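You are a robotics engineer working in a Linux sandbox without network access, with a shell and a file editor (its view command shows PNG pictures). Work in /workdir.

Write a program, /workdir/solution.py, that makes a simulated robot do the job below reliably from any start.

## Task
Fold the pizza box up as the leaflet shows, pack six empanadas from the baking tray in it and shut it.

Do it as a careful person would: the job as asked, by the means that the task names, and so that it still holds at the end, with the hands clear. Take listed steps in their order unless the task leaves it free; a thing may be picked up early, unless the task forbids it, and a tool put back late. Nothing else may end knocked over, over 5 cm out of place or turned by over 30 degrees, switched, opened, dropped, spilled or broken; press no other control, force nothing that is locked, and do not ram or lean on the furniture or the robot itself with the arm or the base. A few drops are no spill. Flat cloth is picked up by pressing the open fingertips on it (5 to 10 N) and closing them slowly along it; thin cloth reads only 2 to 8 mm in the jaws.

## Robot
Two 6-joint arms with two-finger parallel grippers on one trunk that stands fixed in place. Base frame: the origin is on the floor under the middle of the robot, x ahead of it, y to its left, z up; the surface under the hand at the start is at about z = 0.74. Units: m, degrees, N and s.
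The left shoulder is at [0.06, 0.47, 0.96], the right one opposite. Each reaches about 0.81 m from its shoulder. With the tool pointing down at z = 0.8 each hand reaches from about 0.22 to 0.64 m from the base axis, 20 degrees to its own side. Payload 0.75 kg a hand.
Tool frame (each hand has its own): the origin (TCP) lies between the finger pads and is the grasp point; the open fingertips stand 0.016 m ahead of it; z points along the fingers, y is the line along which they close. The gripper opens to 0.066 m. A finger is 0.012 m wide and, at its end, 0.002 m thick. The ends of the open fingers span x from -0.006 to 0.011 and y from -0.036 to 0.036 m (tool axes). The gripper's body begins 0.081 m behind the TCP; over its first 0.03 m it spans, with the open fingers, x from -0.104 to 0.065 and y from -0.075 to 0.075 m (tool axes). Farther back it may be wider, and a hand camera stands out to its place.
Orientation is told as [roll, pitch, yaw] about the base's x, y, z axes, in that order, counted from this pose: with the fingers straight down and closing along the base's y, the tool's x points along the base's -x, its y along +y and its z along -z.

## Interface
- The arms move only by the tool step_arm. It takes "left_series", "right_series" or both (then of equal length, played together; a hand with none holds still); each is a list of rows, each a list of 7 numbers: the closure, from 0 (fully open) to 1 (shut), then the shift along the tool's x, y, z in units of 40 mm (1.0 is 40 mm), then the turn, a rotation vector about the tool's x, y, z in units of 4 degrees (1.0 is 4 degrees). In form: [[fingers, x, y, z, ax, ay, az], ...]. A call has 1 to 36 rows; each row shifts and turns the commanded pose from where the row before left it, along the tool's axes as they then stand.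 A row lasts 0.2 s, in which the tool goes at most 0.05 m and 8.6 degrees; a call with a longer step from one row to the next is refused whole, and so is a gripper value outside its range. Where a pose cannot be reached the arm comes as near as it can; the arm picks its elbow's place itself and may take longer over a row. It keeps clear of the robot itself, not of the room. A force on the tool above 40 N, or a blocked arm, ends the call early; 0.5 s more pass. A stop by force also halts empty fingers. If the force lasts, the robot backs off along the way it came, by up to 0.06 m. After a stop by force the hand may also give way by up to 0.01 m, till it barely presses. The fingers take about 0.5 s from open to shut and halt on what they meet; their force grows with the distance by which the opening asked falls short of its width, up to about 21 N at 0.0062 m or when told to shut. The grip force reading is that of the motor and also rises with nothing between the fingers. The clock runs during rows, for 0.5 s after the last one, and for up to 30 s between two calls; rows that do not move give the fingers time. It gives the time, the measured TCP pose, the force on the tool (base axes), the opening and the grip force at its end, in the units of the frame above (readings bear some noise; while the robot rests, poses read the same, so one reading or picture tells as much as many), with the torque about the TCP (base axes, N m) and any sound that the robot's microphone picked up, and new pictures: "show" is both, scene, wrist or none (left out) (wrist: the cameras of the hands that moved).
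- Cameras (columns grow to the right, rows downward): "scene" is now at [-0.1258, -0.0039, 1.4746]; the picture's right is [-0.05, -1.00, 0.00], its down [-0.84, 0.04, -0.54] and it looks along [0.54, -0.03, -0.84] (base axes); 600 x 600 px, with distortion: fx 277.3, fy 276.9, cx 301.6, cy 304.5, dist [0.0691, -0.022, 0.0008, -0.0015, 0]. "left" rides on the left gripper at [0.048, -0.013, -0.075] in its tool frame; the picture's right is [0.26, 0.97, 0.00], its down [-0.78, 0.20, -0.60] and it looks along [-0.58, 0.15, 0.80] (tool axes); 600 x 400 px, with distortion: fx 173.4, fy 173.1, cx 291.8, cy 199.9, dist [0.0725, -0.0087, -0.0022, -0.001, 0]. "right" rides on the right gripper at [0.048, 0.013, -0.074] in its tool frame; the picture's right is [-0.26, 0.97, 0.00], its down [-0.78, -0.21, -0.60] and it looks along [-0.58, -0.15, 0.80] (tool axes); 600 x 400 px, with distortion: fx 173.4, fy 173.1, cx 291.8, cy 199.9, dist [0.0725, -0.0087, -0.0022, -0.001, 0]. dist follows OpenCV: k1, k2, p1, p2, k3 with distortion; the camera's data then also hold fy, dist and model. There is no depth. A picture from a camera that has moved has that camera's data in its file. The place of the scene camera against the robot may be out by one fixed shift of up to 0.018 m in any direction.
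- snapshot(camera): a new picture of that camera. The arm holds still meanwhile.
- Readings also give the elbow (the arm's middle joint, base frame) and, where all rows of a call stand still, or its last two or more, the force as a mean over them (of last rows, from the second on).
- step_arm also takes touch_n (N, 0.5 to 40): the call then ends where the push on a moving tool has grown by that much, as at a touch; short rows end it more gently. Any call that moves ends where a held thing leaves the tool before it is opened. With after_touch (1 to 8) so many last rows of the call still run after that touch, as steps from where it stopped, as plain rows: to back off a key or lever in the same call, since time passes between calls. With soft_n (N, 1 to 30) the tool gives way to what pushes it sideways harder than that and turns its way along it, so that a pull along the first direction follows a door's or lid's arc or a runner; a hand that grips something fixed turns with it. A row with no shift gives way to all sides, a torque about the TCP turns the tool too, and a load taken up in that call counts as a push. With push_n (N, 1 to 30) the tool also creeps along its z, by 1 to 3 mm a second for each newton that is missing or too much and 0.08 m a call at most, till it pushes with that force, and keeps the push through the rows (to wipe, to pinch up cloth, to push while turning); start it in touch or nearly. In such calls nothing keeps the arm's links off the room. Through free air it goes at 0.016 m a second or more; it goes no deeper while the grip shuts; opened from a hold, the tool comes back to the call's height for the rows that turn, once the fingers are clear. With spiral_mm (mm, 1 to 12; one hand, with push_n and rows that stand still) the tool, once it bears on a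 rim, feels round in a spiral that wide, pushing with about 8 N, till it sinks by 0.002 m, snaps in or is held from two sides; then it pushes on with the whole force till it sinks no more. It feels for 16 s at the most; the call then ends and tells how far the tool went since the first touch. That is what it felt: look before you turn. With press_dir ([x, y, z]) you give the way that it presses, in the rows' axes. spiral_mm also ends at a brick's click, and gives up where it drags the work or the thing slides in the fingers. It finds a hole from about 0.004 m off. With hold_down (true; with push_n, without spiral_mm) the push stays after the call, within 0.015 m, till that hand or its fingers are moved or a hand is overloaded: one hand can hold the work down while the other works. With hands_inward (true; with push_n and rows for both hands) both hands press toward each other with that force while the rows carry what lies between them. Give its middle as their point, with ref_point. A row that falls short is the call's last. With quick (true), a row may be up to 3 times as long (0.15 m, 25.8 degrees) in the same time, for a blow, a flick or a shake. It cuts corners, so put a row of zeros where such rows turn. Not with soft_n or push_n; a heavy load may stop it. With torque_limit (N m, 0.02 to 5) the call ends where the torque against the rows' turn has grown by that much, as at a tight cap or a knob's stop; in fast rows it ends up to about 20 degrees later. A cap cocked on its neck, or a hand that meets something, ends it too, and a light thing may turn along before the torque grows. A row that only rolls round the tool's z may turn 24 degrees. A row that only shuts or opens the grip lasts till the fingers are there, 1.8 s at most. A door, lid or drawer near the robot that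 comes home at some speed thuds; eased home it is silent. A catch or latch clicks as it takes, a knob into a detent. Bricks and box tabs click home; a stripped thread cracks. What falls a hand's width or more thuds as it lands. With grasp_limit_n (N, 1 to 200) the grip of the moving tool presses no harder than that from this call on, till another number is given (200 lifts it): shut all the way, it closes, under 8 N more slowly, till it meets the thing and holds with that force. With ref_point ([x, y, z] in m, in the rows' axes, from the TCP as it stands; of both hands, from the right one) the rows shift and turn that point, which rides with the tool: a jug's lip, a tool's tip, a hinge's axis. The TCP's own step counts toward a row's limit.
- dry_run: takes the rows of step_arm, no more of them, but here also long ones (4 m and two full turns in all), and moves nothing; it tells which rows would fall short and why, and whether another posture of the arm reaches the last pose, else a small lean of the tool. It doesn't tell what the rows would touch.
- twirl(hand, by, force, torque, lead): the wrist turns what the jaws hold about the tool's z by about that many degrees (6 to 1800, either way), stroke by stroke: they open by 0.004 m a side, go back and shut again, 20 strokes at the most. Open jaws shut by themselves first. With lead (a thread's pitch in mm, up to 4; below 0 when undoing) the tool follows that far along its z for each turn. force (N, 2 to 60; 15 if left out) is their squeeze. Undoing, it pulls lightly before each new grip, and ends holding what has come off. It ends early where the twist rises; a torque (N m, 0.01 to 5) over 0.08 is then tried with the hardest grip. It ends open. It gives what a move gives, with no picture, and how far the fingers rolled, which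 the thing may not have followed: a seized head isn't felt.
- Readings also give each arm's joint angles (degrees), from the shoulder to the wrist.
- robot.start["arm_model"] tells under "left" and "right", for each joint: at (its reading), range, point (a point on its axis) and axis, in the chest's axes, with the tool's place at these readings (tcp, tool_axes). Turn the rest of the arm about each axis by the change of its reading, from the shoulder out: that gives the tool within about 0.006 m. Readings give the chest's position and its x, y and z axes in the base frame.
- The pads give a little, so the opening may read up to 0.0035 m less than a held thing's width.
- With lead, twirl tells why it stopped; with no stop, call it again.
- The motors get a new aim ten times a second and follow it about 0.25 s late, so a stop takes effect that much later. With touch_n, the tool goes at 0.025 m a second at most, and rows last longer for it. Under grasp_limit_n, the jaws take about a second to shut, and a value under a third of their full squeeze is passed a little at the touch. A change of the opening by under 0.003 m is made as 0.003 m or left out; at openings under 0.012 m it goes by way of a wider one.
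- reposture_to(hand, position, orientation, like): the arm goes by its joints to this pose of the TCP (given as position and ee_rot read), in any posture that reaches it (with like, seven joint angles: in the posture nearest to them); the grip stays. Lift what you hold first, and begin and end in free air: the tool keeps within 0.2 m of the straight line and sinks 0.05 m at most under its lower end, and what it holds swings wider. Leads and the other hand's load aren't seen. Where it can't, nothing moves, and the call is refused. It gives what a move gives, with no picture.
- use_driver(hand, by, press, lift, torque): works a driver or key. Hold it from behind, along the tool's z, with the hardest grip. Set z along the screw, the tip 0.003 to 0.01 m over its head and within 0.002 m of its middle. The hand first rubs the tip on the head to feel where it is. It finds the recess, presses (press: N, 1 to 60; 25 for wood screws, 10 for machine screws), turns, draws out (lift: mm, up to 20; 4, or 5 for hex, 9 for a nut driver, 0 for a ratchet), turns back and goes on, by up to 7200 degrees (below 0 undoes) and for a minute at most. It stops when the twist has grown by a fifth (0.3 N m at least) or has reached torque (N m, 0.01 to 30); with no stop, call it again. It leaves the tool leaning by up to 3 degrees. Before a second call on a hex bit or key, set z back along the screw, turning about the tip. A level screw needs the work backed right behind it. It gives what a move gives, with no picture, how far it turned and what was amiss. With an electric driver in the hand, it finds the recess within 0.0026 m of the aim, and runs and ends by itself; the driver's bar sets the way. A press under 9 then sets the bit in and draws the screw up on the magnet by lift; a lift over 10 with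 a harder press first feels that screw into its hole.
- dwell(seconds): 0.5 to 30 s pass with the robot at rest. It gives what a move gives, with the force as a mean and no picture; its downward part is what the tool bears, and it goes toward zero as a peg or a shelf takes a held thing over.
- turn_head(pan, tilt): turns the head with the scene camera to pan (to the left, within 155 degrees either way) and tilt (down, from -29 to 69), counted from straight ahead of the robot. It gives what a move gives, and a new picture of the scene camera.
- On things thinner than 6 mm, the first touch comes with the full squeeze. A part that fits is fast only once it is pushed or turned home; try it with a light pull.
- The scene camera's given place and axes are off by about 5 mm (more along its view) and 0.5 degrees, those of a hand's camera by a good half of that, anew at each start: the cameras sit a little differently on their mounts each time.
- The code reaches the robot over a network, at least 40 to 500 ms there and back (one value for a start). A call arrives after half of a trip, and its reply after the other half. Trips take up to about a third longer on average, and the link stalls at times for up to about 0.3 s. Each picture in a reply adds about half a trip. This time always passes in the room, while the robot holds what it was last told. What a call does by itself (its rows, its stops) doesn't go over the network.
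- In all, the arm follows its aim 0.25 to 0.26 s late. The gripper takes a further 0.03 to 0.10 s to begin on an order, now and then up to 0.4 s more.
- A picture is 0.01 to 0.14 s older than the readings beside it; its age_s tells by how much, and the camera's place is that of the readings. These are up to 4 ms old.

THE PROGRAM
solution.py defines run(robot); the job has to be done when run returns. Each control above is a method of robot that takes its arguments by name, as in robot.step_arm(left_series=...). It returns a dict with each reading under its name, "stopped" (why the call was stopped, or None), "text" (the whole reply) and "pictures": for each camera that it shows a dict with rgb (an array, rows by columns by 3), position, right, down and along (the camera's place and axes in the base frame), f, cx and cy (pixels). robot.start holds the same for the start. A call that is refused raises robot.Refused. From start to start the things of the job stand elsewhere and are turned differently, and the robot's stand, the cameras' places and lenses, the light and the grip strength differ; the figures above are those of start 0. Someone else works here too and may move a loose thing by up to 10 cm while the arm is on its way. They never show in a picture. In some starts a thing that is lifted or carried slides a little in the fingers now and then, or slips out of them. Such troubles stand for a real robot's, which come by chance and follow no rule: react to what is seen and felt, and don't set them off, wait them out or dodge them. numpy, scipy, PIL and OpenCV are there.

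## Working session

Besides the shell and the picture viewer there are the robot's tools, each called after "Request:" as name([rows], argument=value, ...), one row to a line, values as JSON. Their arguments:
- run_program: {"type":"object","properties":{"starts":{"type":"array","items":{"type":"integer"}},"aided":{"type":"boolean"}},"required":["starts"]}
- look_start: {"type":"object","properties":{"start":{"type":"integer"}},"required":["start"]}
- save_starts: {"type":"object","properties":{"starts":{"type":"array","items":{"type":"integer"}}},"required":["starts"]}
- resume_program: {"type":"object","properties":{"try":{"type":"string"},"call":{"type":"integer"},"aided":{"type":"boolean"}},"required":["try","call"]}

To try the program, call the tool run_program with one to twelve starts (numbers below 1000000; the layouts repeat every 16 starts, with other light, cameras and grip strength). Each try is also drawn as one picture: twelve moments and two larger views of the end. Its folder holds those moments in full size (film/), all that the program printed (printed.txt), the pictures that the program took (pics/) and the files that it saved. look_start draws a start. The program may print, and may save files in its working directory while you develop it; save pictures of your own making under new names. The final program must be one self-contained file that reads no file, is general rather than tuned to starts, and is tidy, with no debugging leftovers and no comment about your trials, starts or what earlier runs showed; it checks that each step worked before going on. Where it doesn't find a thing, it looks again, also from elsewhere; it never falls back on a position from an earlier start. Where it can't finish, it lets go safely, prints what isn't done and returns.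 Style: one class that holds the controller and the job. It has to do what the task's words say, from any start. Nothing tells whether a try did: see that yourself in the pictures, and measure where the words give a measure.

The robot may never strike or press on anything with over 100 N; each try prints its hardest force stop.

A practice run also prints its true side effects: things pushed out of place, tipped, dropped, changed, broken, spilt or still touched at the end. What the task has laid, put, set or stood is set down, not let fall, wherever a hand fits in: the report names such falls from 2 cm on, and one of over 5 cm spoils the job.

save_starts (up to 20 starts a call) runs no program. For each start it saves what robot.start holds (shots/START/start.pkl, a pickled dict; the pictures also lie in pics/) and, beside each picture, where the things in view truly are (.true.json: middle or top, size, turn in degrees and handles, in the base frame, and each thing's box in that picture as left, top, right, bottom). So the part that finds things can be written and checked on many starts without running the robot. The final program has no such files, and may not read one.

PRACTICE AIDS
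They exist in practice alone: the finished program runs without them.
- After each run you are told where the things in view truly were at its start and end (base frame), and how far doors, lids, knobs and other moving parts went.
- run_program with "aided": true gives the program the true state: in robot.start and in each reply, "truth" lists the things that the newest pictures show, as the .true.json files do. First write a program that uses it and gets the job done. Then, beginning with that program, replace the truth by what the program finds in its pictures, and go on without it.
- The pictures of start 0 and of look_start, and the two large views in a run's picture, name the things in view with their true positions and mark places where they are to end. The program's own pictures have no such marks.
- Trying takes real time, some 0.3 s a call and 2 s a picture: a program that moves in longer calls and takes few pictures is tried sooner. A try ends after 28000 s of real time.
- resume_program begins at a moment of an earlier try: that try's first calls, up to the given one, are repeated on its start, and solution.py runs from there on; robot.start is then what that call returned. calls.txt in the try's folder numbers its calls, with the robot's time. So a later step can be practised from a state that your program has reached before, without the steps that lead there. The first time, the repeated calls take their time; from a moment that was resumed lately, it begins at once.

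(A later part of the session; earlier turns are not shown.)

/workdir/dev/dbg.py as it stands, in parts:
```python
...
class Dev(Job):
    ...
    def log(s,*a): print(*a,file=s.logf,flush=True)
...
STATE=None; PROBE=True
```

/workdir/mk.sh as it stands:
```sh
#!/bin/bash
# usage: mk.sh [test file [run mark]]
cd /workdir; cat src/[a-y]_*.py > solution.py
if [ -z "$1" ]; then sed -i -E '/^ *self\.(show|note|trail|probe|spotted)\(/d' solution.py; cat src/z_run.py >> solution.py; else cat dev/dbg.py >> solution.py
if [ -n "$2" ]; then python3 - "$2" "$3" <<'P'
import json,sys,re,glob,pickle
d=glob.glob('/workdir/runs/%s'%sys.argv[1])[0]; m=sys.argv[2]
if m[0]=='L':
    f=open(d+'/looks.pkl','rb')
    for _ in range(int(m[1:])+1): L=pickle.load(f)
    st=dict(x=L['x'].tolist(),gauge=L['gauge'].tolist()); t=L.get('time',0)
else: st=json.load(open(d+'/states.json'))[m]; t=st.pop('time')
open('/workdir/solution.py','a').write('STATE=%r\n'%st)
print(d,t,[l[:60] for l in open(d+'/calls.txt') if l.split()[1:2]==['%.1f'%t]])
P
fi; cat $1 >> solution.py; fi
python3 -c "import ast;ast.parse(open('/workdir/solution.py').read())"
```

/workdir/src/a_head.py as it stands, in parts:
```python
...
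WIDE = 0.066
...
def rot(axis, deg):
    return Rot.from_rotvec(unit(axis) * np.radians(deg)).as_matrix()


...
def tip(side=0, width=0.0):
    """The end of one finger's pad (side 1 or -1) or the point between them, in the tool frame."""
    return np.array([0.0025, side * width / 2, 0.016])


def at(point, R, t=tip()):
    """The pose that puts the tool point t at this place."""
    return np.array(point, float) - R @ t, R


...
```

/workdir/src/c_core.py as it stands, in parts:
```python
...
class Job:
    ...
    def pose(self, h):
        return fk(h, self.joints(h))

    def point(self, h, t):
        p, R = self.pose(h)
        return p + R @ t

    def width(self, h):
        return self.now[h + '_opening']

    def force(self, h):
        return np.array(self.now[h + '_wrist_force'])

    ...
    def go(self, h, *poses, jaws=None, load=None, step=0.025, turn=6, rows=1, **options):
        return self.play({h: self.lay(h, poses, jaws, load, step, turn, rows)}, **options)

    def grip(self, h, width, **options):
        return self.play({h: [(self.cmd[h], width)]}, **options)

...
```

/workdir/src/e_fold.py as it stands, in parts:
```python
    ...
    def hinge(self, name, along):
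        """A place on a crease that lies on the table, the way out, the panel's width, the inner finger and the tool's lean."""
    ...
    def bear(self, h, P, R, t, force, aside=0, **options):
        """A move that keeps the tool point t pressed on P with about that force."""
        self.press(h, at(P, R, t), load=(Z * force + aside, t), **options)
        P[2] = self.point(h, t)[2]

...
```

View /workdir/runs/078_start44/film.png

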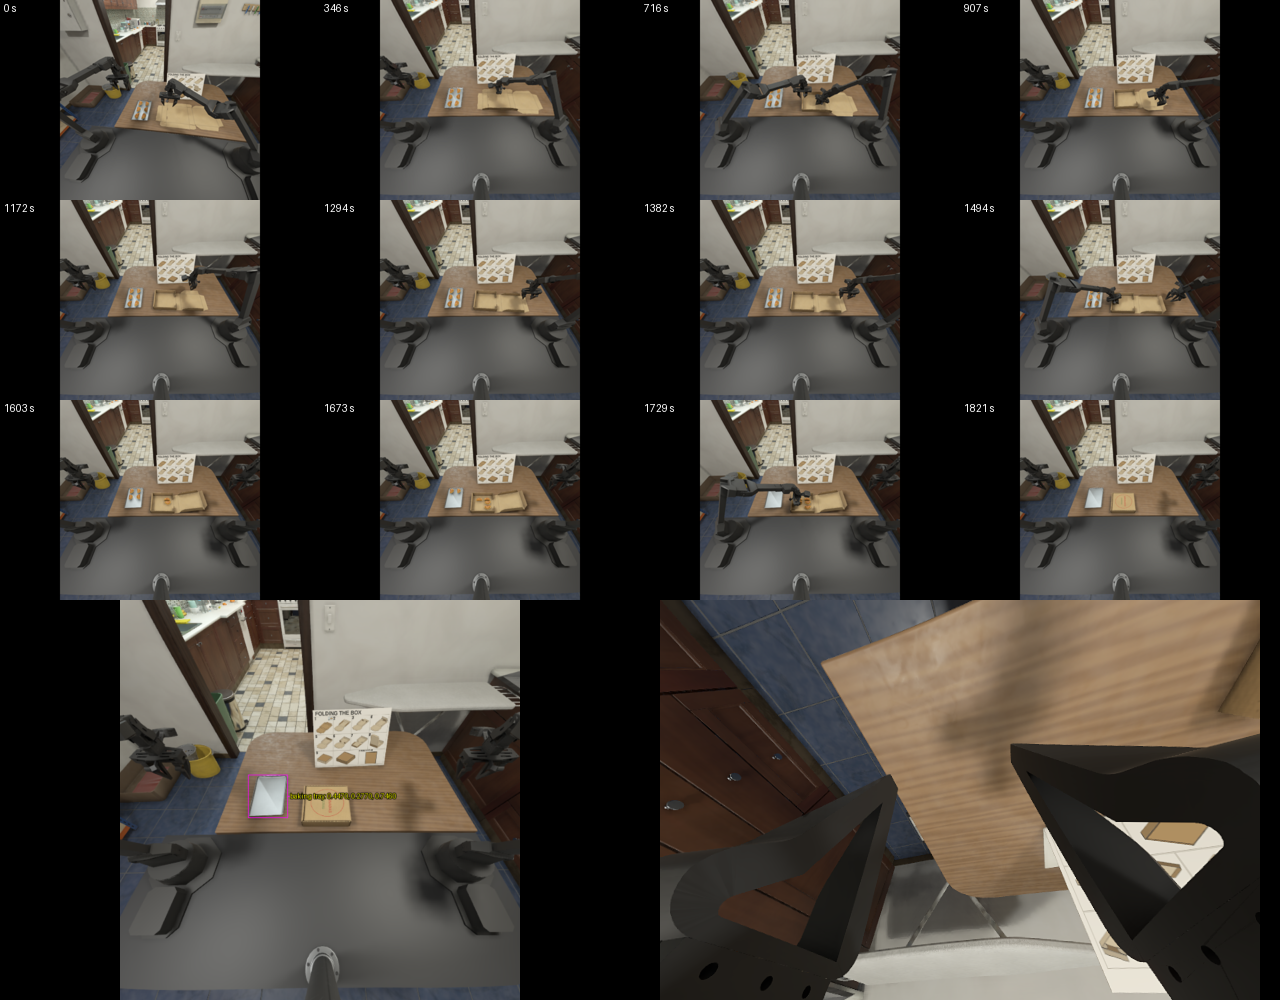

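```bash
cd /workdir/runs; cut -c1-260 078_start39/log.txt | head -12; echo; echo "#### 34"; awk '/^== 1/,/^== 5/' 078_start34/log.txt | cut -c1-520
```

```text
survey [ 4.4 -0. ] [ 1.  -0.2  0.6 -2.  -0.9  6.8] [-0.5 -0.1 -0.1  1.3 -0.7  0.1] [ 0.1 -0.5 -1.6] [ 1.1 -0.4  1.4] [ 11.7   4.2 -18.6] 0.2
   
== 0 t=107.2
L0 t112 r0.78 (385 -150 -0.2) e(0 -0 -0) 
    dragged r tip (25 -74 4) err (-1 2 -0) F (-8 -3 11) w59.6/60 g0
L1 t129 r0.79 (412 -174 -0.3) e(0 1 -0) 
    d14 2:-0/18/34,14/2,z3.4 >>['FORCE'] 5:-10/0/-0,-3/6,z3.8 [0 9,-1]
L2 t150 r0.81 (420 -175 -0.6) e(-0 0 -1) s-=0[0]
    d11 2:-0/17/34,14/3,z3.5 >>['FORCE'] 5:-0/0/-0,-3/2,z3.9 9:-9/0/21,10/5,z3.7 [0 6,-0]
L3 t174 r0.84 (427 -175 -1.3) e(0 0 -0) s-=1[0]
    d11 2:0/18/32,13/3,z3.8 5:-0/29/31,13/4,z3.6 9:-3/15/31,13/5,z3.6 13:-3/14/30,13/6,z3.9 18:-4/13/29,12/7,z3.9 24:-4/10/29,12/8,z4.1 31:-4/8/28,14/8,z4.5 38:-9/0/23,10/9,z4.6 [18 2,-0]
L4 t207 r0.74 (430 -173 -1.7) e(1 2 0) s-=17[18]

#### 34
== 1 t=478.4
L21 t486 r0.69 (334 -228 2.0) e(-1 -2 -0) fe+=-0[-7] be+=0[-7]
    dragged r tip (81 69 3) err (2 -2 -1) F (5 1 7) w60.7/60 g2
L22 t500 r0.69 (371 -184 0.3) e(-3 -1 0) fe+=-0[-7] be+=0[-7]
    d10 2:-0/12/20,18/1,z1.5 5:-1/14/21,17/2,z1.6 9:-5/7/20,17/3,z1.8 13:-5/7/19,17/2,z1.8 18:-5/6/20,16/2,z1.9 24:-5/4/23,13/3,z2.0 31:-5/3/19,16/3,z2.5 38:-5/1/18,14/3,z2.7 [32 -0,-8]
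L23 t524 r0.67 (368 -197 0.1) e(-2 -2 0) top=5[10] inner=5[-1] fe+=-0[-7] be+=0[-7]
    dragged r tip (40 115 2) err (-8 7 -0) F (4 -0 13) w60.4/60 g1
L24 t535 r0.69 (369 -108 1.7) e(-2 -2 1) top=5[10] inner=5[-1] fe+=-0[-7] be+=0[-7]
L25 t542 r0.68 (370 -106 1.4) e(-1 0 0) top=5[10] inner=5[-1] fe+=-0[-7] be+=0[-7]
    clamp r tip (109 -82 17) err (0 3 -1) F (-4 -2 7) w2.0/0 g25
L26 t553 l0.67 (371 -105 1.6) e(-1 1 -0) top=5[10] inner=5[-1] fe+=-0[-7] be+=0[-7]
    [164 1,-1]
L27 t564 l0.69 (371 -107 1.7) e(-1 -0 -0) top=5[10] inner=5[-1] fe+=84[86] be+=0[-7]
L28 t572 r0.71 (371 -109 1.8) e(-0 -3 -0) top=5[10] inner=5[-1] be+=0[-7]
    clamp r tip (-110 -84 19) err (-1 1 1) F (2 2 6) w2.0/0 g25
L29 t580 l0.67 (368 -107 2.0) e(-1 -1 -0) top=5[10] inner=5[-1] be+=0[-7]
    [158 2,-1]
L30 t591 l0.73 (368 -109 1.1) e(-1 -0 0) top=5[10] inner=5[-1] fe-=82[82] be+=0[-7]
    [166 0,0]
L31 t602 l0.69 (368 -108 1.2) e(-1 -1 0) top=5[10] inner=5[-1] fe-=89[88] be+=0[-7]
   
== 2 t=606.5
L32 t616 r0.68 (365 -110 1.7) e(-2 -3 -0) top=5[10] inner=5[-1] be+=0[-7]
    hold r tip (-18 -28 3) err (1 0 -1) F (-10 -12 25) w0.0/0 g19
L33 t626 l0.64 (367 -107 1.5) e(-0 -1 -1) top=5[10] inner=5[-1] be+=0[-7]
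    under l tip (-15 208 0) err (5 5 -0) F (-6 13 9) w65.8/66 g0
    [75 1,2]
L34 t640 l0.63 (367 -105 1.8) e(-2 -0 -0) front=37[34] top=5[12] be+=0[-7]
   
== 3 t=639.7
    squeezed l tip (-5 94 67) err (4 -4 15) F (9 -14 1) w2.0/2 g0 36,61:w-0/F9 26,57:w1/F7 20,54:w2/F9 20,51:w2/F16 [66 10 2,1] 30,49:w-3/F20 42,47:w-2/F18 48,41:w-4/F22 [68 13 2,0] >>['FORCE'] 46,31:w2/F2 42,23:w-3/F21 36,17:w0/F26 31,11:w5/F37 >>['FORCE'] 29,3:w9/F4 [65 27 4,-2]
    down l tip (-7 86 16) err (-2 -9 12) F (6 -13 17) w0.8/2 g0 [58 21 4,-3] >>['FORCE']
L35 t699 l0.55 (366 -77 -2.0) e(-2 0 -0) front=89[54] top=80[57] inner=100[28] be+=0[-7]
    seat l tip (1 100 53) err (-0 -2 -2) F (-7 8 34) w49.9/50 g1
    [80 42 1,1]
== 4 t=711.4
L36 t716 l0.51 (363 -74 -1.9) e(-1 -1 0) front=90[46] top=91[57] inner=91[28] s+=89[82] s-=90[82] be+=0[-7]
    hold l tip (-2 47 3) err (0 -0 -0) F (-11 17 27) w0.0/0 g19
L37 t724 r0.51* (364 -74 -1.7) e(-1 0 0) front=90[34] top=90[70] inner=90[34] s+=89[82] s-=90[82] fe+=90[86] be+=0[-7]
    [152 1,-0]
L38 t736 r0.46* (364 -73 -1.6) e(-0 2 0) front=90[34] top=90[70] inner=90[34] s+=88[74] s-=90[82] fe+=90[86] be+=84[82]
    [159 0,-2]
L39 t747 r0.50* (364 -74 -1.6) e(-1 1 0) front=90[34] top=90[70] inner=90[34] s+=88[74] s-=90[82] fe+=90[86] be+=92[88]
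L40 t751 r0.44* (362 -76 -1.6) e(-3 -0 0) front=90[34] top=91[70] inner=91[34] s+=88[74] s-=88[82] fe+=90[86] be+=92[88]
    [154 3,0]
L41 t763 r0.39* (366 -77 -1.6) e(0 -1 0) front=91[34] top=91[70] inner=91[34] s+=88[74] s-=89[72] fe+=90[86] be+=92[88] be-=89[82]
   
== 5 t=772.1
```

```bash
cd /workdir/runs; for s in 42 44; do echo "#### $s"; awk '/^== 6/,0' 078_start$s/log.txt | cut -c1-420; done
```

```text
#### 42
== 6 t=1336.1
    dragged r tip (-52 -317 4) err (-0 -1 0) F (8 1 2) w60.1/60 g0
L56 t1348 r0.70 (369 -21 -2.9) e(1 -0 0) top=95[88]
    dragged r tip (-51 -317 3) err (-3 -2 0) F (-8 -10 32) w59.0/60 g0
L57 t1357 r0.70 (363 -18 -2.9) e(-0 1 0) top=95[88]
L58 t1368 l0.63 (363 -16 -2.9) e(0 3 0) top=94[88]
    hold l tip (1 42 3) err (0 -0 -0) F (-4 4 20) w0.0/0 g20
L59 t1378 r0.64 (365 -16 -2.9) e(2 4 0) top=95[88]
    flap r tip (-2 -383 16) err (-2 -2 -2) F (-3 -2 2) w2.2/0 g11
    [? 12 60 -0,-4]
L60 t1408 r0.69 (361 -11 -1.9) e(1 3 0) top=95[88] back=18[-0]
   
== 7 t=1412.4
    got l tip (-84 267 7) err (-1 -0 -0) F (2 -6 -1) w36.0/0 g4 stock 6/0 emp(287 260) d(0 -4 5)
L61 t1441 l0.66 (361 -13 -1.9) e(1 0 0) top=95[88]
    set l tip (51 -43 6) err (-1 0 0) F (-12 14 4) w36.4/0 g4
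    got l tip (-75 198 7) err (-0 -0 -0) F (4 -5 -1) w37.4/0 g4 stock 5/1 emp(294 188) d(2 -0 6)
L62 t1480 l0.70 (361 -11 -2.0) e(1 3 -0) top=95[88]
    set l tip (-1 -44 6) err (-0 -0 -0) F (-1 2 4) w37.4/0 g4
    got l tip (-2 280 7) err (-1 0 -1) F (0 -0 2) w35.6/0 g5 stock 4/0 emp(370 268) d(-3 -1 -13)
L63 t1516 l0.67 (360 -13 -1.9) e(0 0 0) top=95[88]
    set l tip (-50 -44 7) err (1 -2 1) F (-0 2 6) w35.6/0 g4
    got l tip (8 203 4) err (-1 1 -2) F (4 -3 3) w36.4/0 g4 stock 3/0 emp(378 189) d(-0 -4 3)
L64 t1554 l0.70 (361 -11 -2.0) e(1 2 0) top=95[88] inner=95[91]
    set l tip (52 37 3) err (-1 -1 0) F (-11 12 4) w36.0/0 g4
    got l tip (83 292 4) err (-4 3 -2) F (1 -0 2) w36.4/0 g4 stock 2/1 emp(460 275) d(1 1 1)
L65 t1592 l0.71 (360 -11 -1.9) e(0 2 -1) top=95[88] inner=95[91] fe-=86[90]
    set l tip (2 42 3) err (-0 1 1) F (-1 2 4) w36.4/0 g3
    got l tip (91 216 4) err (-1 2 -2) F (0 0 2) w35.6/0 g3 stock 1/0 emp(461 200) d(-2 2 -7)
L66 t1629 l0.68 (360 -11 -1.9) e(0 2 -1) top=95[88] fe-=86[90]
    set l tip (-50 36 4) err (0 -1 1) F (-7 12 7) w35.6/0 g4
   
== 8 t=1638.8
L67 t1646 l0.69 (356 -13 -0.9) e(-0 2 0) top=93[88] fe-=86[90]
    swung r tip (3 -25 106) err (3 2 1) F (-5 -8 4) w0.0/0 g22 [? 33 60 98 90 0,-1]
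    [91 58 60 98 90 0,-1] 68:w0 [90 66 83 0,-1] 72:w1 [88 73 95 0,-1] 76:w-1 [86 79 98 1,-0] 80:w-1 [87 83 96 1,-0] 82:w-0 [87 85 90 0,-0] 84:w-1 [87 86 90 0,-0] 86:w0 [87 88 90 0,-0] 87:w0 [87 89 89 0,-0] [88 93 87 0,1]
L68 t1723 0.78 (356 -11 -0.9) e(-1 1 0) top=94[88] back=89[20] lid=93[-2] flap=90[60] s+=94[89] fe-=86[90]
   
== 9 t=1723.2
   
#### 44
== 6 t=1460.7
    dragged r tip (-57 -383 3) err (-2 -1 0) F (5 6 1) w59.7/60 g0
L66 t1473 r0.73 (358 -18 -0.9) e(-0 -2 1) top=97[82] inner=93[98]
L67 t1484 l0.59 (357 -16 -0.9) e(-1 0 1) top=96[81] inner=93[98]
    hold l tip (1 40 1) err (0 -1 -1) F (-5 8 24) w0.0/0 g21
L68 t1494 r0.61 (360 -17 -0.9) e(0 -0 1) top=96[81] inner=93[98] s+=93[89]
    flap r tip (1 -382 17) err (1 -2 -1) F (0 -2 -1) w2.3/0 g11
    [? 12 61 1,-1]
L69 t1522 r0.64 (355 -14 0.2) e(-2 -1 1) top=96[81] inner=93[98] back=16[-0] s+=93[89]
   
== 7 t=1525.0
    got l tip (-6 334 7) err (0 -1 -0) F (-1 -0 3) w36.3/0 g4 stock 6/0 emp(349 321) d(-11 7 1)
L70 t1551 l0.63 (358 -16 -0.0) e(0 -3 1) top=96[81] inner=93[98]
    set l tip (52 -43 7) err (1 1 0) F (-10 16 4) w36.3/0 g4
    got l tip (-8 266 5) err (-1 2 -2) F (2 -1 2) w35.3/0 g3 stock 5/1 emp(351 248) d(-11 10 -4)
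L71 t1588 l0.69 (357 -13 -0.2) e(0 -0 1) top=96[81] inner=93[98]
    set l tip (4 -45 7) err (2 -2 3) F (-7 13 3) w35.3/0 g3
    got l tip (70 340 6) err (-2 0 -2) F (-1 -1 1) w35.3/0 g4 stock 4/0 emp(432 326) d(-13 11 -7)
L72 t1623 l0.65 (358 -14 -0.3) e(1 -1 1) top=96[81] inner=93[98]
    set l tip (-52 -43 6) err (0 -2 1) F (-6 11 4) w35.3/0 g4
    got l tip (77 263 4) err (-1 -0 -2) F (1 -2 4) w36.4/0 g4 stock 3/1 emp(439 248) d(-9 9 -2)
L73 t1657 l0.65 (357 -13 -0.1) e(-0 -0 1) top=96[81] inner=93[98] s-=85[89]
    set l tip (51 38 4) err (-1 -0 1) F (-4 6 6) w36.4/0 g4
    got l tip (159 346 5) err (-1 0 -1) F (1 0 3) w36.5/0 g2 stock 2/2 emp(520 332) d(-11 13 -0)
L74 t1692 l0.66 (358 -14 -0.1) e(-1 -0 1) top=96[81] inner=93[98]
    set l tip (5 38 5) err (4 0 1) F (-6 11 4) w36.5/0 g3
    got l tip (162 269 5) err (-1 -0 -2) F (6 -3 -0) w36.6/0 g3 stock 1/1 emp(524 256) d(-10 13 1)
L75 t1729 l0.64 (359 -14 -0.3) e(-0 -1 1) top=96[81] inner=93[98]
    set l tip (-52 38 4) err (-0 -1 1) F (-5 8 3) w36.6/0 g3
   
== 8 t=1737.5
L76 t1745 l0.64 (356 -15 -0.2) e(-3 -2 1) top=96[81] inner=93[98]
    swung r tip (4 -28 106) err (4 -1 1) F (-6 -6 5) w0.0/0 g21 [? 32 61 97 93 3,1]
    [90 56 61 97 93 3,1] 68:w-0 [85 71 79 3,1] 72:w0 [86 75 94 3,-0] 76:w-1 [86 79 99 3,-0] 80:w-1 [86 83 95 3,-0] 82:w-0 [87 85 90 3,-0] 84:w1 [87 86 90 3,-1] 86:w-0 [87 88 90 3,-0] 87:w1 [87 88 90 3,-0] [88 92 87 3,-0]
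L77 t1820 0.66 (357 -19 0.0) e(-1 -4 1) top=95[81] inner=92[98] back=92[18] lid=88[-2] flap=90[61]
   
== 9 t=1820.1
   
```

```bash
cd /workdir/runs; sed -n '13,17p' 078_start39/log.txt | cut -c1-300; for s in 35; do echo "#### $s"; awk '/^== 0/,/^== 1/' 078_start$s/log.txt | cut -c1-240;  done; grep -h -o "heard[^']*" 078_*/log.txt | sort | uniq -c; grep -c click 078_*/log.txt
```

```text
    76:-7/0/22,6/5,z4.2 [33 -2,-3]
L5 t234 r0.07* (430 -173 -1.7) e(21 5 -1) s-=38[33]
    hold l tip (-6 99 10) err (-15 7 -34) F (-8 16 9) w0.0/0 g24
    >>['FORCE'] [33 -1,-14]
L6 t270 r0.06* (430 -173 -1.7) e(21 -0 -1) s-=38[33]
#### 35
== 0 t=97.8
L0 t103 r0.77 (387 -51 -0.5) e(1 1 -0) 
    dragged r tip (24 -175 4) err (-2 2 0) F (-7 -2 7) w59.7/60 g0
L1 t120 r0.80 (402 -162 6.4) e(-1 0 -1) 
    dragged r tip (4 -80 3) err (0 -0 -0) F (3 7 2) w60.1/60 g0
L2 t134 r0.80 (405 -177 6.2) e(-1 1 -1) 
    dragged r tip (8 -75 3) err (5 -9 -0) F (7 -4 16) w60.1/60 g0
L3 t150 r0.79 (404 -182 6.9) e(-1 0 -0) 
    dragged r tip (-4 -35 4) err (-2 -2 0) F (-6 -11 18) w59.7/60 g0
L4 t163 r0.79 (403 -180 6.9) e(-1 0 -0) 
    dragged r tip (-4 -35 4) err (-3 -0 0) F (-7 -10 18) w59.7/60 g0
L5 t176 r0.76 (404 -178 6.9) e(-1 1 -0) 
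    dragged r tip (-5 -35 4) err (-3 0 0) F (-6 -10 17) w59.7/60 g0
L6 t188 r0.82 (403 -177 6.9) e(-1 1 -0) 
    dragged r tip (-4 -33 3) err (-3 4 -0) F (-4 -2 18) w59.3/60 g0
L7 t203 r0.78 (405 -175 6.6) e(-1 1 -0) 
    dragged r tip (-0 -45 3) err (-1 1 -0) F (-4 -10 16) w60.1/60 g0
L8 t216 r0.79 (404 -174 6.5) e(-1 0 -0) 
    dragged r tip (1 -44 3) err (-2 2 -0) F (-5 -10 16) w59.7/60 g0
L9 t230 r0.79 (404 -173 6.5) e(-1 0 -0) 
    dragged r tip (1 -46 3) err (-2 3 -0) F (-7 -8 12) w59.7/60 g0
L10 t243 r0.78 (404 -172 6.3) e(-1 1 -1) 
    dragged r tip (0 -47 3) err (-2 2 -0) F (-6 -8 13) w60.1/60 g0
L11 t256 r0.78 (404 -171 6.2) e(-1 0 -1) 
    dragged r tip (1 -47 3) err (-2 5 0) F (-10 -7 11) w59.7/60 g0
L12 t271 r0.80 (405 -170 6.0) e(-1 0 -1) 
    dragged r tip (3 -55 4) err (-1 4 0) F (1 4 4) w60.1/60 g0
L13 t286 r0.80 (404 -171 6.1) e(-0 0 -1) 
    dragged r tip (4 -63 3) err (-1 1 0) F (3 6 2) w60.1/60 g0
L14 t301 r0.80 (405 -176 5.9) e(-1 1 -0) 
    dragged r tip (7 -72 3) err (1 -6 -0) F (-1 -0 26) w59.3/60 g0
L15 t316 r0.79 (406 -184 5.9) e(-1 1 -0) 
    dragged r tip (11 -52 3) err (5 -5 -0) F (-2 -3 14) w59.7/60 g0
L16 t331 r0.81 (411 -183 5.2) e(-1 1 -1) 
    dragged r tip (-4 -39 4) err (-0 1 0) F (8 -1 5) w60.1/60 g0
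L17 t346 r0.79 (405 -171 3.9) e(-0 0 -0) 
    d11 >>['FORCE'] 2:0/0/-1,-3/2,z3.1 5:-8/0/25,11/5,z2.8 [1 7,-0]
L18 t364 r0.81 (413 -170 3.5) e(-1 1 -1) s-=2[1]
    d13 2:-0/20/34,16/2,z2.6 5:-1/19/34,15/3,z3.1 >>['FORCE'] 9:-1/0/-0,-6/-0,z3.1 13:-9/0/20,9/6,z3.0 [0 9,-1]
L19 t385 r0.79 (421 -170 2.7) e(-1 1 -0) s-=3[0]
    d14 2:-0/20/32,14/2,z2.8 5:-3/13/33,14/4,z2.8 9:-3/12/33,16/5,z2.9 13:-3/10/33,15/6,z3.1 18:-3/15/31,15/7,z3.3 24:-4/12/30,15/8,z3.6 31:-4/8/30,15/8,z4.0 38:-5/6/28,16/10,z4.2 [50 3,-1] >>['slip']
L20 t414 r0.74 (427 -169 2.0) e(1 2 -1) s-=19[23]
    77:-6/1/23,7/4,z4.5 [77 1,-2]
L21 t437 r0.63 (441 -171 0.7) e(0 2 -0) s-=37[38]
    148:-4/0/25,14/11,z4.7 [135 -2,-2]
L22 t468 r0.70 (452 -174 -0.5) e(-1 -0 -0) s-=75[74]
    148:-2/3/23,12/8,z5.0 [141 -1,0] >>['slip']
L23 t497 r0.78 (463 -175 -0.1) e(-2 1 -0) s-=81[82]
L24 t503 r0.76 (463 -174 -0.1) e(-2 1 -0) 
    dragged r tip (-27 28 4) err (-3 2 -0) F (-3 -4 0) w59.7/60 g0
L25 t519 r0.81 (404 -177 3.6) e(-1 -0 -0) 
    d15 2:-2/11/19,17/-1,z3.8 5:-2/15/19,18/-1,z3.6 9:-2/15/22,16/-3,z4.0 13:-2/13/20,16/-1,z3.7 >>['FORCE'] 18:-4/0/0,-6/-2,z4.4 24:-10/0/13,12/2,z4.2 [2 -16,-5]
L26 t542 r0.81 (386 -182 4.7) e(-1 0 -0) s+=4[2]
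    dragged r tip (57 34 3) err (-1 5 -0) F (-14 -7 22) w59.3/60 g0
L27 t556 r0.82 (402 -176 2.3) e(-2 0 -1) 
    d15 2:-0/19/19,19/2,z3.9 5:-4/9/20,17/2,z3.7 9:-4/13/20,17/2,z4.0 13:-5/10/19,16/1,z3.8 18:-5/10/20,15/2,z4.2 24:-5/7/19,17/2,z4.3 31:-5/3/20,15/1,z4.4 38:-5/0/18,14/0,z4.7 [50 -10,-4]
L28 t583 r0.84 (386 -180 3.4) e(-2 2 -1) s+=21[22]
    78:-5/6/24,9/3,z5.3 [78 1,-2]
L29 t606 r0.70 (369 -186 5.0) e(-3 0 -1) s+=41[39]
    dragged r tip (68 40 4) err (-5 8 0) F (-18 -8 29) w57.7/60 g0
L30 t622 r0.69 (402 -179 -0.2) e(-2 0 -0) 
    >>['slip'] 148:-2/0/14,5/3,z5.1 [127 -7,-3]
L31 t655 r0.75 (378 -180 1.5) e(-1 -0 -0) s+=76[76]
    >>['slip'] >>['slip'] 148:-3/0/20,-1/2,z4.7 [145 -3,-2]
L32 t687 r0.68 (355 -182 3.7) e(-1 1 -0) s+=85[85] fe+=0[-25] be+=-0[-25]
   
== 1 t=687.3
      3 heard: click, click
078_start32/log.txt:0
078_start34/log.txt:0
078_start35/log.txt:1
078_start39/log.txt:0
078_start42/log.txt:1
078_start44/log.txt:1
```

```bash
cd /workdir/runs; for s in 35; do echo "#### $s"; awk '/^== 5/,0' 078_start$s/log.txt | cut -c1-230;  done
```

```text
#### 35
== 5 t=1001.8
L53 t1005 r0.66 (369 -105 -1.8) e(-1 2 -1) 
    dragged r tip (-45 -245 4) err (-0 0 0) F (4 2 4) w59.7/60 g0 >>['FORCE']
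L54 t1017 r0.71 (371 -104 -1.7) e(-1 2 -1) 
    dragged r tip (-10 -201 3) err (3 -3 0) F (12 -3 28) w59.3/60 g0
L55 t1033 r0.69 (393 -50 -0.6) e(-1 1 -1) 
    d23 2:0/16/32,16/1,z2.6 5:-0/31/31,15/2,z2.6 9:-9/0/27,11/6,z2.4 [0 4,-0]
L56 t1052 r0.67 (396 -49 0.1) e(-1 -0 -1) w-=3[0]
    d22 2:0/16/32,14/2,z2.4 5:-0/32/34,15/2,z2.6 9:-10/0/29,11/5,z2.8 [0 2,2]
L57 t1071 r0.65 (397 -47 0.9) e(-1 0 -0) w-=1[0]
    d18 >>['FORCE'] 2:0/2/-1,-5/0,z2.9 5:-8/0/23,9/6,z2.7 [1 5,2]
L58 t1090 r0.68 (401 -45 1.5) e(-1 1 -1) w-=2[1]
    d23 2:-0/19/33,16/1,z2.5 5:-1/31/33,16/2,z2.6 9:-3/16/34,17/6,z2.5 13:-3/15/34,18/6,z2.8 18:-3/11/31,17/7,z3.1 24:-4/14/30,16/9,z3.5 31:-4/6/28,16/9,z3.6 38:-5/7/27,18/11,z4.0 [61 2,-1] >>['slip']
L59 t1119 r0.65 (406 -43 2.7) e(-0 1 -0) w-=26[29]
    >>['slip'] 149:-4/5/17,9/6,z5.6 [142 -1,-1]
L60 t1154 r0.67 (412 -38 5.8) e(-1 1 -0) w-=78[79]
    dragged r tip (-85 -258 3) err (-0 -1 0) F (8 3 0) w60.1/60 g1
L61 t1167 r0.63 (398 -53 -0.6) e(-2 0 -1) 
    80:1/0/28,6/0,z3.4 100:-0/0/22,5/0,z4.3 115:-3/0/22,5/4,z4.0 130:-3/0/23,8/7,z4.0 145:-2/0/24,9/8,z4.0 160:-3/0/19,-1/10,z4.0 169:-2/0/21,1/10,z3.6 [164 1,-0]
L62 t1194 r0.68 (400 -52 -0.2) e(-1 -1 -0) w-=99[93]
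L63 t1200 r0.63 (400 -50 -0.2) e(-1 1 -0) w-=99[93]
    dragged r tip (-16 -245 3) err (1 -3 -0) F (7 -2 7) w60.5/60 g2
L64 t1214 r0.67 (387 -41 -1.6) e(-1 1 -1) w-=97[93]
    >>['FORCE'] d10 2:-3/9/13,13/-1,z3.7 5:-3/8/14,12/-3,z3.6 9:-4/15/14,12/-2,z3.7 13:-10/0/13,10/-1,z3.7 [0 -19,-1]
L65 t1236 r0.67 (367 -41 -3.1) e(-0 1 -0) w+=1[0] w-=97[93]
    d23 2:0/16/19,14/-1,z3.3 5:-4/7/20,14/1,z3.5 9:-5/12/19,15/2,z3.5 13:-9/0/19,13/3,z3.5 [0 -3,0]
L66 t1256 r0.68 (363 -40 -3.9) e(-1 2 -1) w+=1[0]
    d22 2:0/16/20,14/-2,z3.2 5:-4/9/20,13/1,z3.3 9:-5/13/19,15/2,z3.4 13:-9/0/21,12/3,z3.5 [0 -3,-2]
L67 t1276 r0.67 (358 -41 -4.8) e(-1 1 -1) w+=1[0]
    dragged r tip (4 -252 4) err (0 0 0) F (7 3 -1) w59.7/60 g0 >>['FORCE']
L68 t1289 r0.72 (363 -41 -4.4) e(-1 1 -0) 
    dragged r tip (33 -246 3) err (-1 3 -0) F (-11 -1 23) w58.9/60 g0
L69 t1304 r0.70 (387 -37 -0.6) e(0 1 -1) 
    d22 2:0/16/21,15/-0,z3.3 5:-4/9/20,16/3,z3.6 9:-4/13/21,14/2,z3.6 13:-9/0/21,12/3,z3.9 [0 -6,-2]
L70 t1324 r0.68 (380 -38 -1.1) e(-1 1 -0) w+=1[0]
    d21 2:-0/19/20,16/0,z3.6 5:-4/9/21,16/2,z3.8 9:-4/12/21,15/1,z3.8 13:-4/11/20,15/2,z3.7 18:-4/8/20,16/3,z3.8 24:-4/11/17,15/2,z4.0 31:-5/7/15,13/2,z4.0 38:-8/0/20,7/1,z4.3 [23 -8,-1]
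L71 t1351 r0.68 (371 -37 -3.2) e(-1 2 -0) w+=18[23]
    83:-5/4/27,7/6,z4.9 [84 1,-2]
L72 t1374 r0.67 (367 -35 -4.6) e(-0 1 -1) be-=94[90] w+=45[42]
    dragged r tip (33 -247 3) err (-1 6 0) F (1 11 18) w60.1/60 g1
L73 t1390 r0.63 (393 -46 -1.9) e(-1 1 -1) be-=94[90]
    149:-4/0/23,-0/3,z4.3 [154 0,-1]
L74 t1421 r0.64 (393 -45 -2.2) e(-0 1 -0) be-=94[90] w+=89[90]
    92:-2/0/14,4/0,z4.1 100:-2/0/12,5/0,z4.2 115:-2/0/24,-1/1,z4.2 130:-2/0/29,-0/2,z4.1 145:-3/0/32,-13/3,z3.9 160:1/0/18,-6/2,z4.0 169:0/0/25,-5/3,z3.8 [166 1,-1]
L75 t1447 r0.63 (392 -44 -2.6) e(0 2 -1) w+=96[95]
L76 t1453 r0.69 (391 -46 -2.8) e(-1 0 -1) 
    dragged r tip (-57 -320 3) err (-1 -0 0) F (7 -1 6) w59.7/60 g1
L77 t1466 r0.77 (384 -46 -4.1) e(-1 0 -0) 
    dragged r tip (-54 -321 3) err (-0 -0 0) F (-2 -2 4) w59.3/60 g0 >>['FORCE']
L78 t1480 r0.75 (376 -44 -3.1) e(-2 -0 -0) top=93[89]
    >>['FORCE'] d24 2:-5/3/19,6/4,z2.8 [4 2,1]
L79 t1496 r0.75 (376 -42 -3.4) e(-2 -0 -0) top=94[89] flap=2[1]
    d19 2:-0/18/30,13/5,z2.8 5:-3/16/32,13/8,z2.8 9:-3/15/31,13/9,z2.8 13:-3/13/30,14/10,z3.1 18:-3/17/30,14/11,z3.2 24:-3/12/27,13/12,z3.7 31:-4/7/26,12/13,z3.8 38:-5/7/24,14/15,z4.1 [58 2,3] >>['slip']
L80 t1525 r0.73 (378 -32 -3.6) e(-1 1 -1) top=94[89] flap=17[27]
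    83:-5/0/19,4/3,z3.9 [91 1,-3]
L81 t1549 r0.66 (384 -34 -4.2) e(-1 1 -0) top=95[89] flap=44[48]
    dragged r tip (-39 -334 3) err (-1 -1 -0) F (2 7 11) w59.7/60 g0
L82 t1563 r0.71 (384 -46 -3.8) e(-2 2 -1) top=95[89] flap=44[48]
    dragged r tip (-36 -330 3) err (-1 -4 -0) F (6 3 13) w60.1/60 g0
L83 t1576 r0.70 (384 -46 -4.2) e(-1 3 -0) top=95[89] flap=44[48]
    dragged r tip (-37 -323 3) err (-3 -3 -0) F (-10 -3 31) w60.1/60 g0
L84 t1589 r0.65 (383 -48 -4.1) e(-2 1 -0) top=95[89] flap=44[48]
    dragged r tip (-35 -322 3) err (0 0 -0) F (2 0 3) w59.7/60 g0 >>['FORCE']
L85 t1603 r0.68 (384 -46 -4.1) e(-1 3 -0) top=95[89] flap=44[48]
    dragged r tip (-42 -321 3) err (-4 -1 0) F (-12 -7 31) w59.7/60 g0
L86 t1616 r0.66 (383 -47 -4.0) e(-2 2 -0) top=95[89] flap=44[48]
    dragged r tip (-33 -318 2) err (1 -2 -0) F (-5 -8 30) w59.3/60 g0
L87 t1630 r0.68 (389 -45 -4.5) e(-1 2 -1) top=95[89] flap=44[48]
    dragged r tip (-39 -315 3) err (-3 -1 -0) F (-11 -5 26) w60.1/60 g0
L88 t1642 r0.66 (388 -45 -4.4) e(-2 1 -0) top=95[89] flap=44[48]
    dragged r tip (-38 -315 3) err (-2 -1 -0) F (-10 -5 25) w60.1/60 g0
L89 t1654 r0.70 (388 -45 -4.4) e(-2 1 -0) top=95[89]
    dragged r tip (-38 -316 3) err (-2 -1 -1) F (-10 -3 24) w60.1/60 g0
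L90 t1666 r0.69 (389 -45 -4.3) e(-1 1 -0) top=95[89] flap=44[48] w-=88[92]
    dragged r tip (-38 -317 3) err (-2 -1 -0) F (-13 -4 25) w60.1/60 g0
L91 t1679 r0.67 (389 -45 -4.2) e(-1 1 -0) top=95[89] flap=44[48] w-=88[92]
    dragged r tip (-37 -316 3) err (-1 -1 -1) F (-14 -3 23) w60.1/60 g1
L92 t1691 r0.67 (389 -44 -4.0) e(-1 1 0) top=95[89] flap=44[48] w-=88[92]
    dragged r tip (-39 -316 3) err (-0 0 -0) F (5 2 -2) w60.1/60 g0
L93 t1705 r0.69 (389 -42 -3.8) e(-1 1 -1) top=95[89] flap=44[48] w-=88[92]
    dragged r tip (-49 -320 3) err (1 2 0) F (4 -0 6) w60.5/60 g1
L94 t1717 r0.72 (388 -42 -3.8) e(-1 1 -1) top=95[89] flap=44[48]
    dragged r tip (-49 -318 3) err (0 2 0) F (4 -2 4) w60.5/60 g1
L95 t1729 r0.69 (389 -41 -3.9) e(-1 1 0) top=95[89] w-=88[92]
    dragged r tip (-49 -319 3) err (-0 3 0) F (5 -3 7) w60.5/60 g2
L96 t1741 r0.73 (388 -41 -4.1) e(-2 1 -0) top=95[89] w-=88[92]
    dragged r tip (-48 -322 3) err (-1 1 0) F (-4 2 8) w59.7/60 g0
L97 t1756 r0.72 (389 -44 -4.1) e(-1 1 -0) top=95[89] flap=44[48] w-=88[92]
    dragged r tip (-41 -330 3) err (1 -3 0) F (0 -5 12) w59.7/60 g0
L98 t1770 r0.67 (389 -46 -4.1) e(-1 2 -0) top=95[89]
    dragged r tip (-47 -320 3) err (2 -1 0) F (5 0 8) w60.1/60 g0
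L99 t1782 r0.69 (388 -48 -4.2) e(-1 1 -0) top=95[89]
    dragged r tip (-49 -320 3) err (-2 -3 0) F (8 2 7) w60.1/60 g0
GIVEUP fold the wings and the flap up a crease does not fold: flap
   
```

```bash
cd /workdir/runs/078_start39; ls pics | grep -v json | tr '\n' ' ' | cut -c1-900; echo; grep -n -E " (2[0-3][0-9]\.[0-9]) " calls.txt | cut -c1-150 | tail -32
```

```text
000_left.png 000_right.png 000_scene.png 004_scene.png 005_scene.png 007_right.png 010_right.png 012_right.png 015_right.png 018_right.png 020_right.png 023_right.png 025_right.png 029_right.png 031_right.png 036_left.png 039_left.png 041_left.png 044_left.png 046_left.png 049_left.png 052_left.png 055_left.png 057_left.png 060_left.png 064_scene.png 067_scene.png 068_right.png 081_scene.png 082_right.png 094_right.png 100_scene.png 101_right.png 115_right.png 121_scene.png 122_right.png 142_right.png 148_scene.png 149_right.png 162_right.png 168_scene.png 169_right.png 178_right.png 185_scene.png 186_right.png 188_scene.png 189_right.png 191_scene.png 192_right.png 195_scene.png 196_right.png 198_scene.png 199_right.png 201_scene.png 202_right.png 205_scene.png 206_right.png 208_scene.png 209_right.png 211_scene.png 212_right.png 215_scene.png 216_right.png 218_scene.png 219_right.png 2

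117:117 200.4 s step_arm
118:118 200.8 s snapshot
119:119 202.4 s step_arm
120:120 204.1 s step_arm
121:121 206.2 s step_arm
122:122 207.2 s step_arm
123:123 207.6 s snapshot
124:124 208.2 s snapshot
125:125 210.7 s step_arm
126:126 211.7 s step_arm
127:127 212.8 s step_arm
128:128 214.4 s step_arm
129:129 215.7 s step_arm
130:130 217.2 s step_arm
131:131 218.7 s step_arm
132:132 220.3 s step_arm
133:133 222.5 s step_arm
134:134 224.7 s step_arm
135:135 226.9 s step_arm
136:136 227.2 s snapshot
137:137 228.9 s step_arm
138:138 230.6 s step_arm
139:139 233.1 s step_arm
140:140 234.1 s step_arm
141:141 234.5 s snapshot
142:142 235.0 s snapshot
```

```bash
cd /workdir/runs/078_start39; python3 -c "
from PIL import Image
a=[Image.open('pics/%s_right.png'%n) for n in ('142','149','162','169')]
W=Image.new('RGB',(1200,800))
for i,m in enumerate(a): W.paste(m,((i%2)*600,(i//2)*400))
W.save('/workdir/pics/a.png')"
```

```text
(no output)
```

View /workdir/pics/a.png

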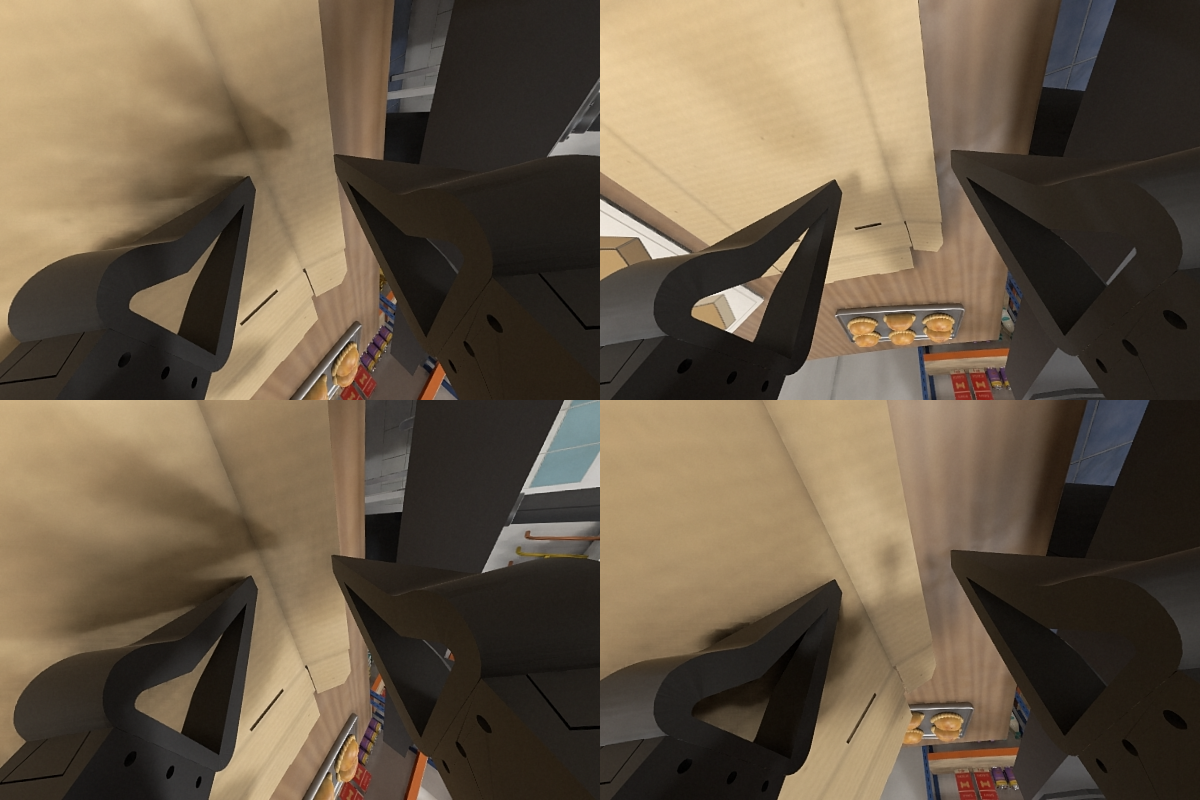

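```bash
cd /workdir; cat > dev/t2x.py <<'E'
def run(robot):
    s=Dev(robot,STATE); h='right'
    K,n,length,side,lean=s.hinge(('side',-1),0)
    def truth(tag):
        r=robot.snapshot(camera=h); T={x['name']:x for x in r['truth']}; b=T.get('pizza box')
        t=tip(side,s.width(h)); P=s.point(h,t); R=s.pose(h)[1]
        s.log(tag,'tip',((P-K)@n*1000).round(1),((P[2]-K[2])*1000).round(1),'lean',np.degrees(np.arcsin(R[:,2]@n)).round(),'F',s.force(h),'box',b and b['centre'],T.get('pizza box right side',{}).get('now'),*s.buf); s.buf=[]
        return b['centre'][2] if b else 1
    truth('start')
    s.grip(h,WIDE) if 0 else 0
    t=tip(side,s.width(h)); P=s.point(h,t); R0=s.aim[h][1]
    def test(R,tag):
        P=s.point(h,t); s.go(h,at(P+Z*0.012,R,t),step=0.003); z=truth(tag+' up')
        s.go(h,at(P,R,t),step=0.003); return z<0.7425
    if test(R0,'plain'): return
    P=s.point(h,t); P[2]=K[2]+0.004
    s.bear(h,P,R0,t,6,rows=2); truth('down')
    for a in (30,15,0):
        s.bear(h,P,lean(a),t,6,turn=3); truth('lean%d'%a)
    if test(lean(0),'upright'): return
    for a in (20,-20,0):
        s.bear(h,P,rot(n,a)@lean(0),t,8,turn=3); truth('roll%d'%a)
    if test(lean(0),'rolled'): return
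E
./mk.sh dev/t2x.py 078_start39 L4
```

```text
/workdir/runs/078_start39 207.2 ['122 207.2 s step_arm\n']
```

Request:
resume_program(try="078_start39", call=135, aided=true)

```text
start 39: the program ran to its end; ended at 247 s after 17 calls; force stops 2, the hardest at 40 N; side effects: pizza box right side is still touched; picture: runs/079_start39/film.png
truly, at the start (base frame, m): pizza box middle [0.38, -0.15, 0.741], turned -180.0 degrees; empanada middle [0.4, 0.216, 0.757], turned -8.0 degrees; pizza box inside top [0.38, -0.152, 0.743], turned -180.0 degrees; empanada middle [0.485, 0.199, 0.757], turned 174.0 degrees; empanada middle [0.5, 0.273, 0.757], turned 163.0 degrees; empanada middle [0.316, 0.233, 0.757], turned 161.0 degrees; empanada middle [0.331, 0.307, 0.757], turned -15.0 degrees; empanada middle [0.416, 0.29, 0.757], turned 171.0 degrees; pizza box right front ear middle [0.249, -0.013, 0.741], turned to -0.0 degrees (shut 90.0, open 0.0); pizza box front wall middle [0.38, -0.014, 0.741], turned to -0.0 degrees (shut 90.0, open 0.0); pizza box wall top middle [0.38, 0.014, 0.741], turned to 0.0 degrees (shut 90.0, open 0.0); pizza box inner wall middle [0.38, 0.041, 0.741], turned to 0.0 degrees (shut 90.0, open 0.0); pizza box right side middle [0.249, -0.15, 0.741], turned to 0.0 degrees (shut 90.0, open 0.0); pizza box left front ear middle [0.511, -0.013, 0.741], turned to -0.0 degrees (shut 90.0, open 0.0); baking tray middle [0.408, 0.253, 0.746], turned 78.0 degrees; pizza box left side middle [0.511, -0.15, 0.741], turned to 0.0 degrees (shut 90.0, open 0.0)
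truly, at the end (base frame, m): pizza box middle [0.422, -0.18, 0.742], turned 178.0 degrees; empanada middle [0.4, 0.216, 0.757], turned -8.0 degrees; pizza box inside top [0.421, -0.181, 0.743], turned 178.0 degrees; empanada middle [0.485, 0.199, 0.757], turned 174.0 degrees; empanada middle [0.5, 0.273, 0.757], turned 163.0 degrees; empanada middle [0.316, 0.233, 0.757], turned 161.0 degrees; empanada middle [0.331, 0.307, 0.757], turned -15.0 degrees; empanada middle [0.416, 0.29, 0.757], turned 171.0 degrees; pizza box right side middle [0.29, -0.176, 0.742], turned to 1.5 degrees (shut 90.0, open 0.0); pizza box right front ear middle [0.294, -0.039, 0.742], turned to 0.2 degrees (shut 90.0, open 0.0); pizza box right back ear middle [0.287, -0.312, 0.742], turned to 0.1 degrees (shut 90.0, open 0.0); pizza box front wall middle [0.425, -0.043, 0.742], turned to 0.4 degrees (shut 90.0, open 0.0); pizza box back wall middle [0.418, -0.316, 0.742], turned to 0.0 degrees (shut 90.0, open 0.0); pizza box wall top middle [0.426, -0.015, 0.742], turned to -0.0 degrees (shut 90.0, open 0.0); pizza box inner wall middle [0.427, 0.012, 0.743], turned to -0.0 degrees (shut 90.0, open 0.0); pizza box left side middle [0.553, -0.183, 0.742], turned to 0.1 degrees (shut 90.0, open 0.0)
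truly, parts that move: pizza box right front ear turns from 90 (shut) to 0 (open) degrees: -0 at the start, -0 to 0.2 on the way, 0.2 at the end; pizza box front wall turns from 90 (shut) to 0 (open) degrees: -0 at the start, -0 to 0.9 on the way, 0.4 at the end; pizza box wall top turns from 90 (shut) to 0 (open) degrees: 0 at the start, 0 to 0 on the way, -0 at the end; pizza box inner wall turns from 90 (shut) to 0 (open) degrees: 0 at the start, 0 to 0 on the way, -0 at the end; pizza box right side turns from 90 (shut) to 0 (open) degrees: 0 at the start, 0 to 66.2 on the way, 1.5 at the end; pizza box left front ear turns from 90 (shut) to 0 (open) degrees: -0 at the start, -0 to -0 on the way, -0 at the end; pizza box left side turns from 90 (shut) to 0 (open) degrees: 0 at the start, 0 to 0.1 on the way, 0.1 at the end; pizza box right back ear turns from 90 (shut) to 0 (open) degrees: 0 at the start, 0 to 0.1 on the way, 0.1 at the end
```

```bash
cd /workdir; cat runs/079*/log.txt | cut -c1-250
```

```text
start tip -9.9 4.2 lean 47.0 F [3.2 2.6 5.2] box [0.424, -0.176, 0.741] 33.1
plain up tip -8.5 15.7 lean 47.0 F [10.2  8.6 -6.8] box [0.423, -0.178, 0.756] 33.1
down tip -8.1 4.6 lean 47.0 F [9.2 8.7 4.3] box [0.422, -0.178, 0.741] 33.1
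lean30 tip -7.5 4.8 lean 30.0 F [7.5 5.1 4.6] box [0.422, -0.179, 0.741] 33.1
lean15 tip -7.4 4.2 lean 15.0 F [7.  6.4 2.8] box [0.422, -0.179, 0.741] 20.1
lean0 tip -7.3 3.7 lean 0.0 F [3.8 4.4 5.7] box [0.422, -0.179, 0.741] 0.4
upright up tip -5.9 16.2 lean 0.0 F [ 6.9  7.2 -4.9] box [0.422, -0.18, 0.741] 13.7
```

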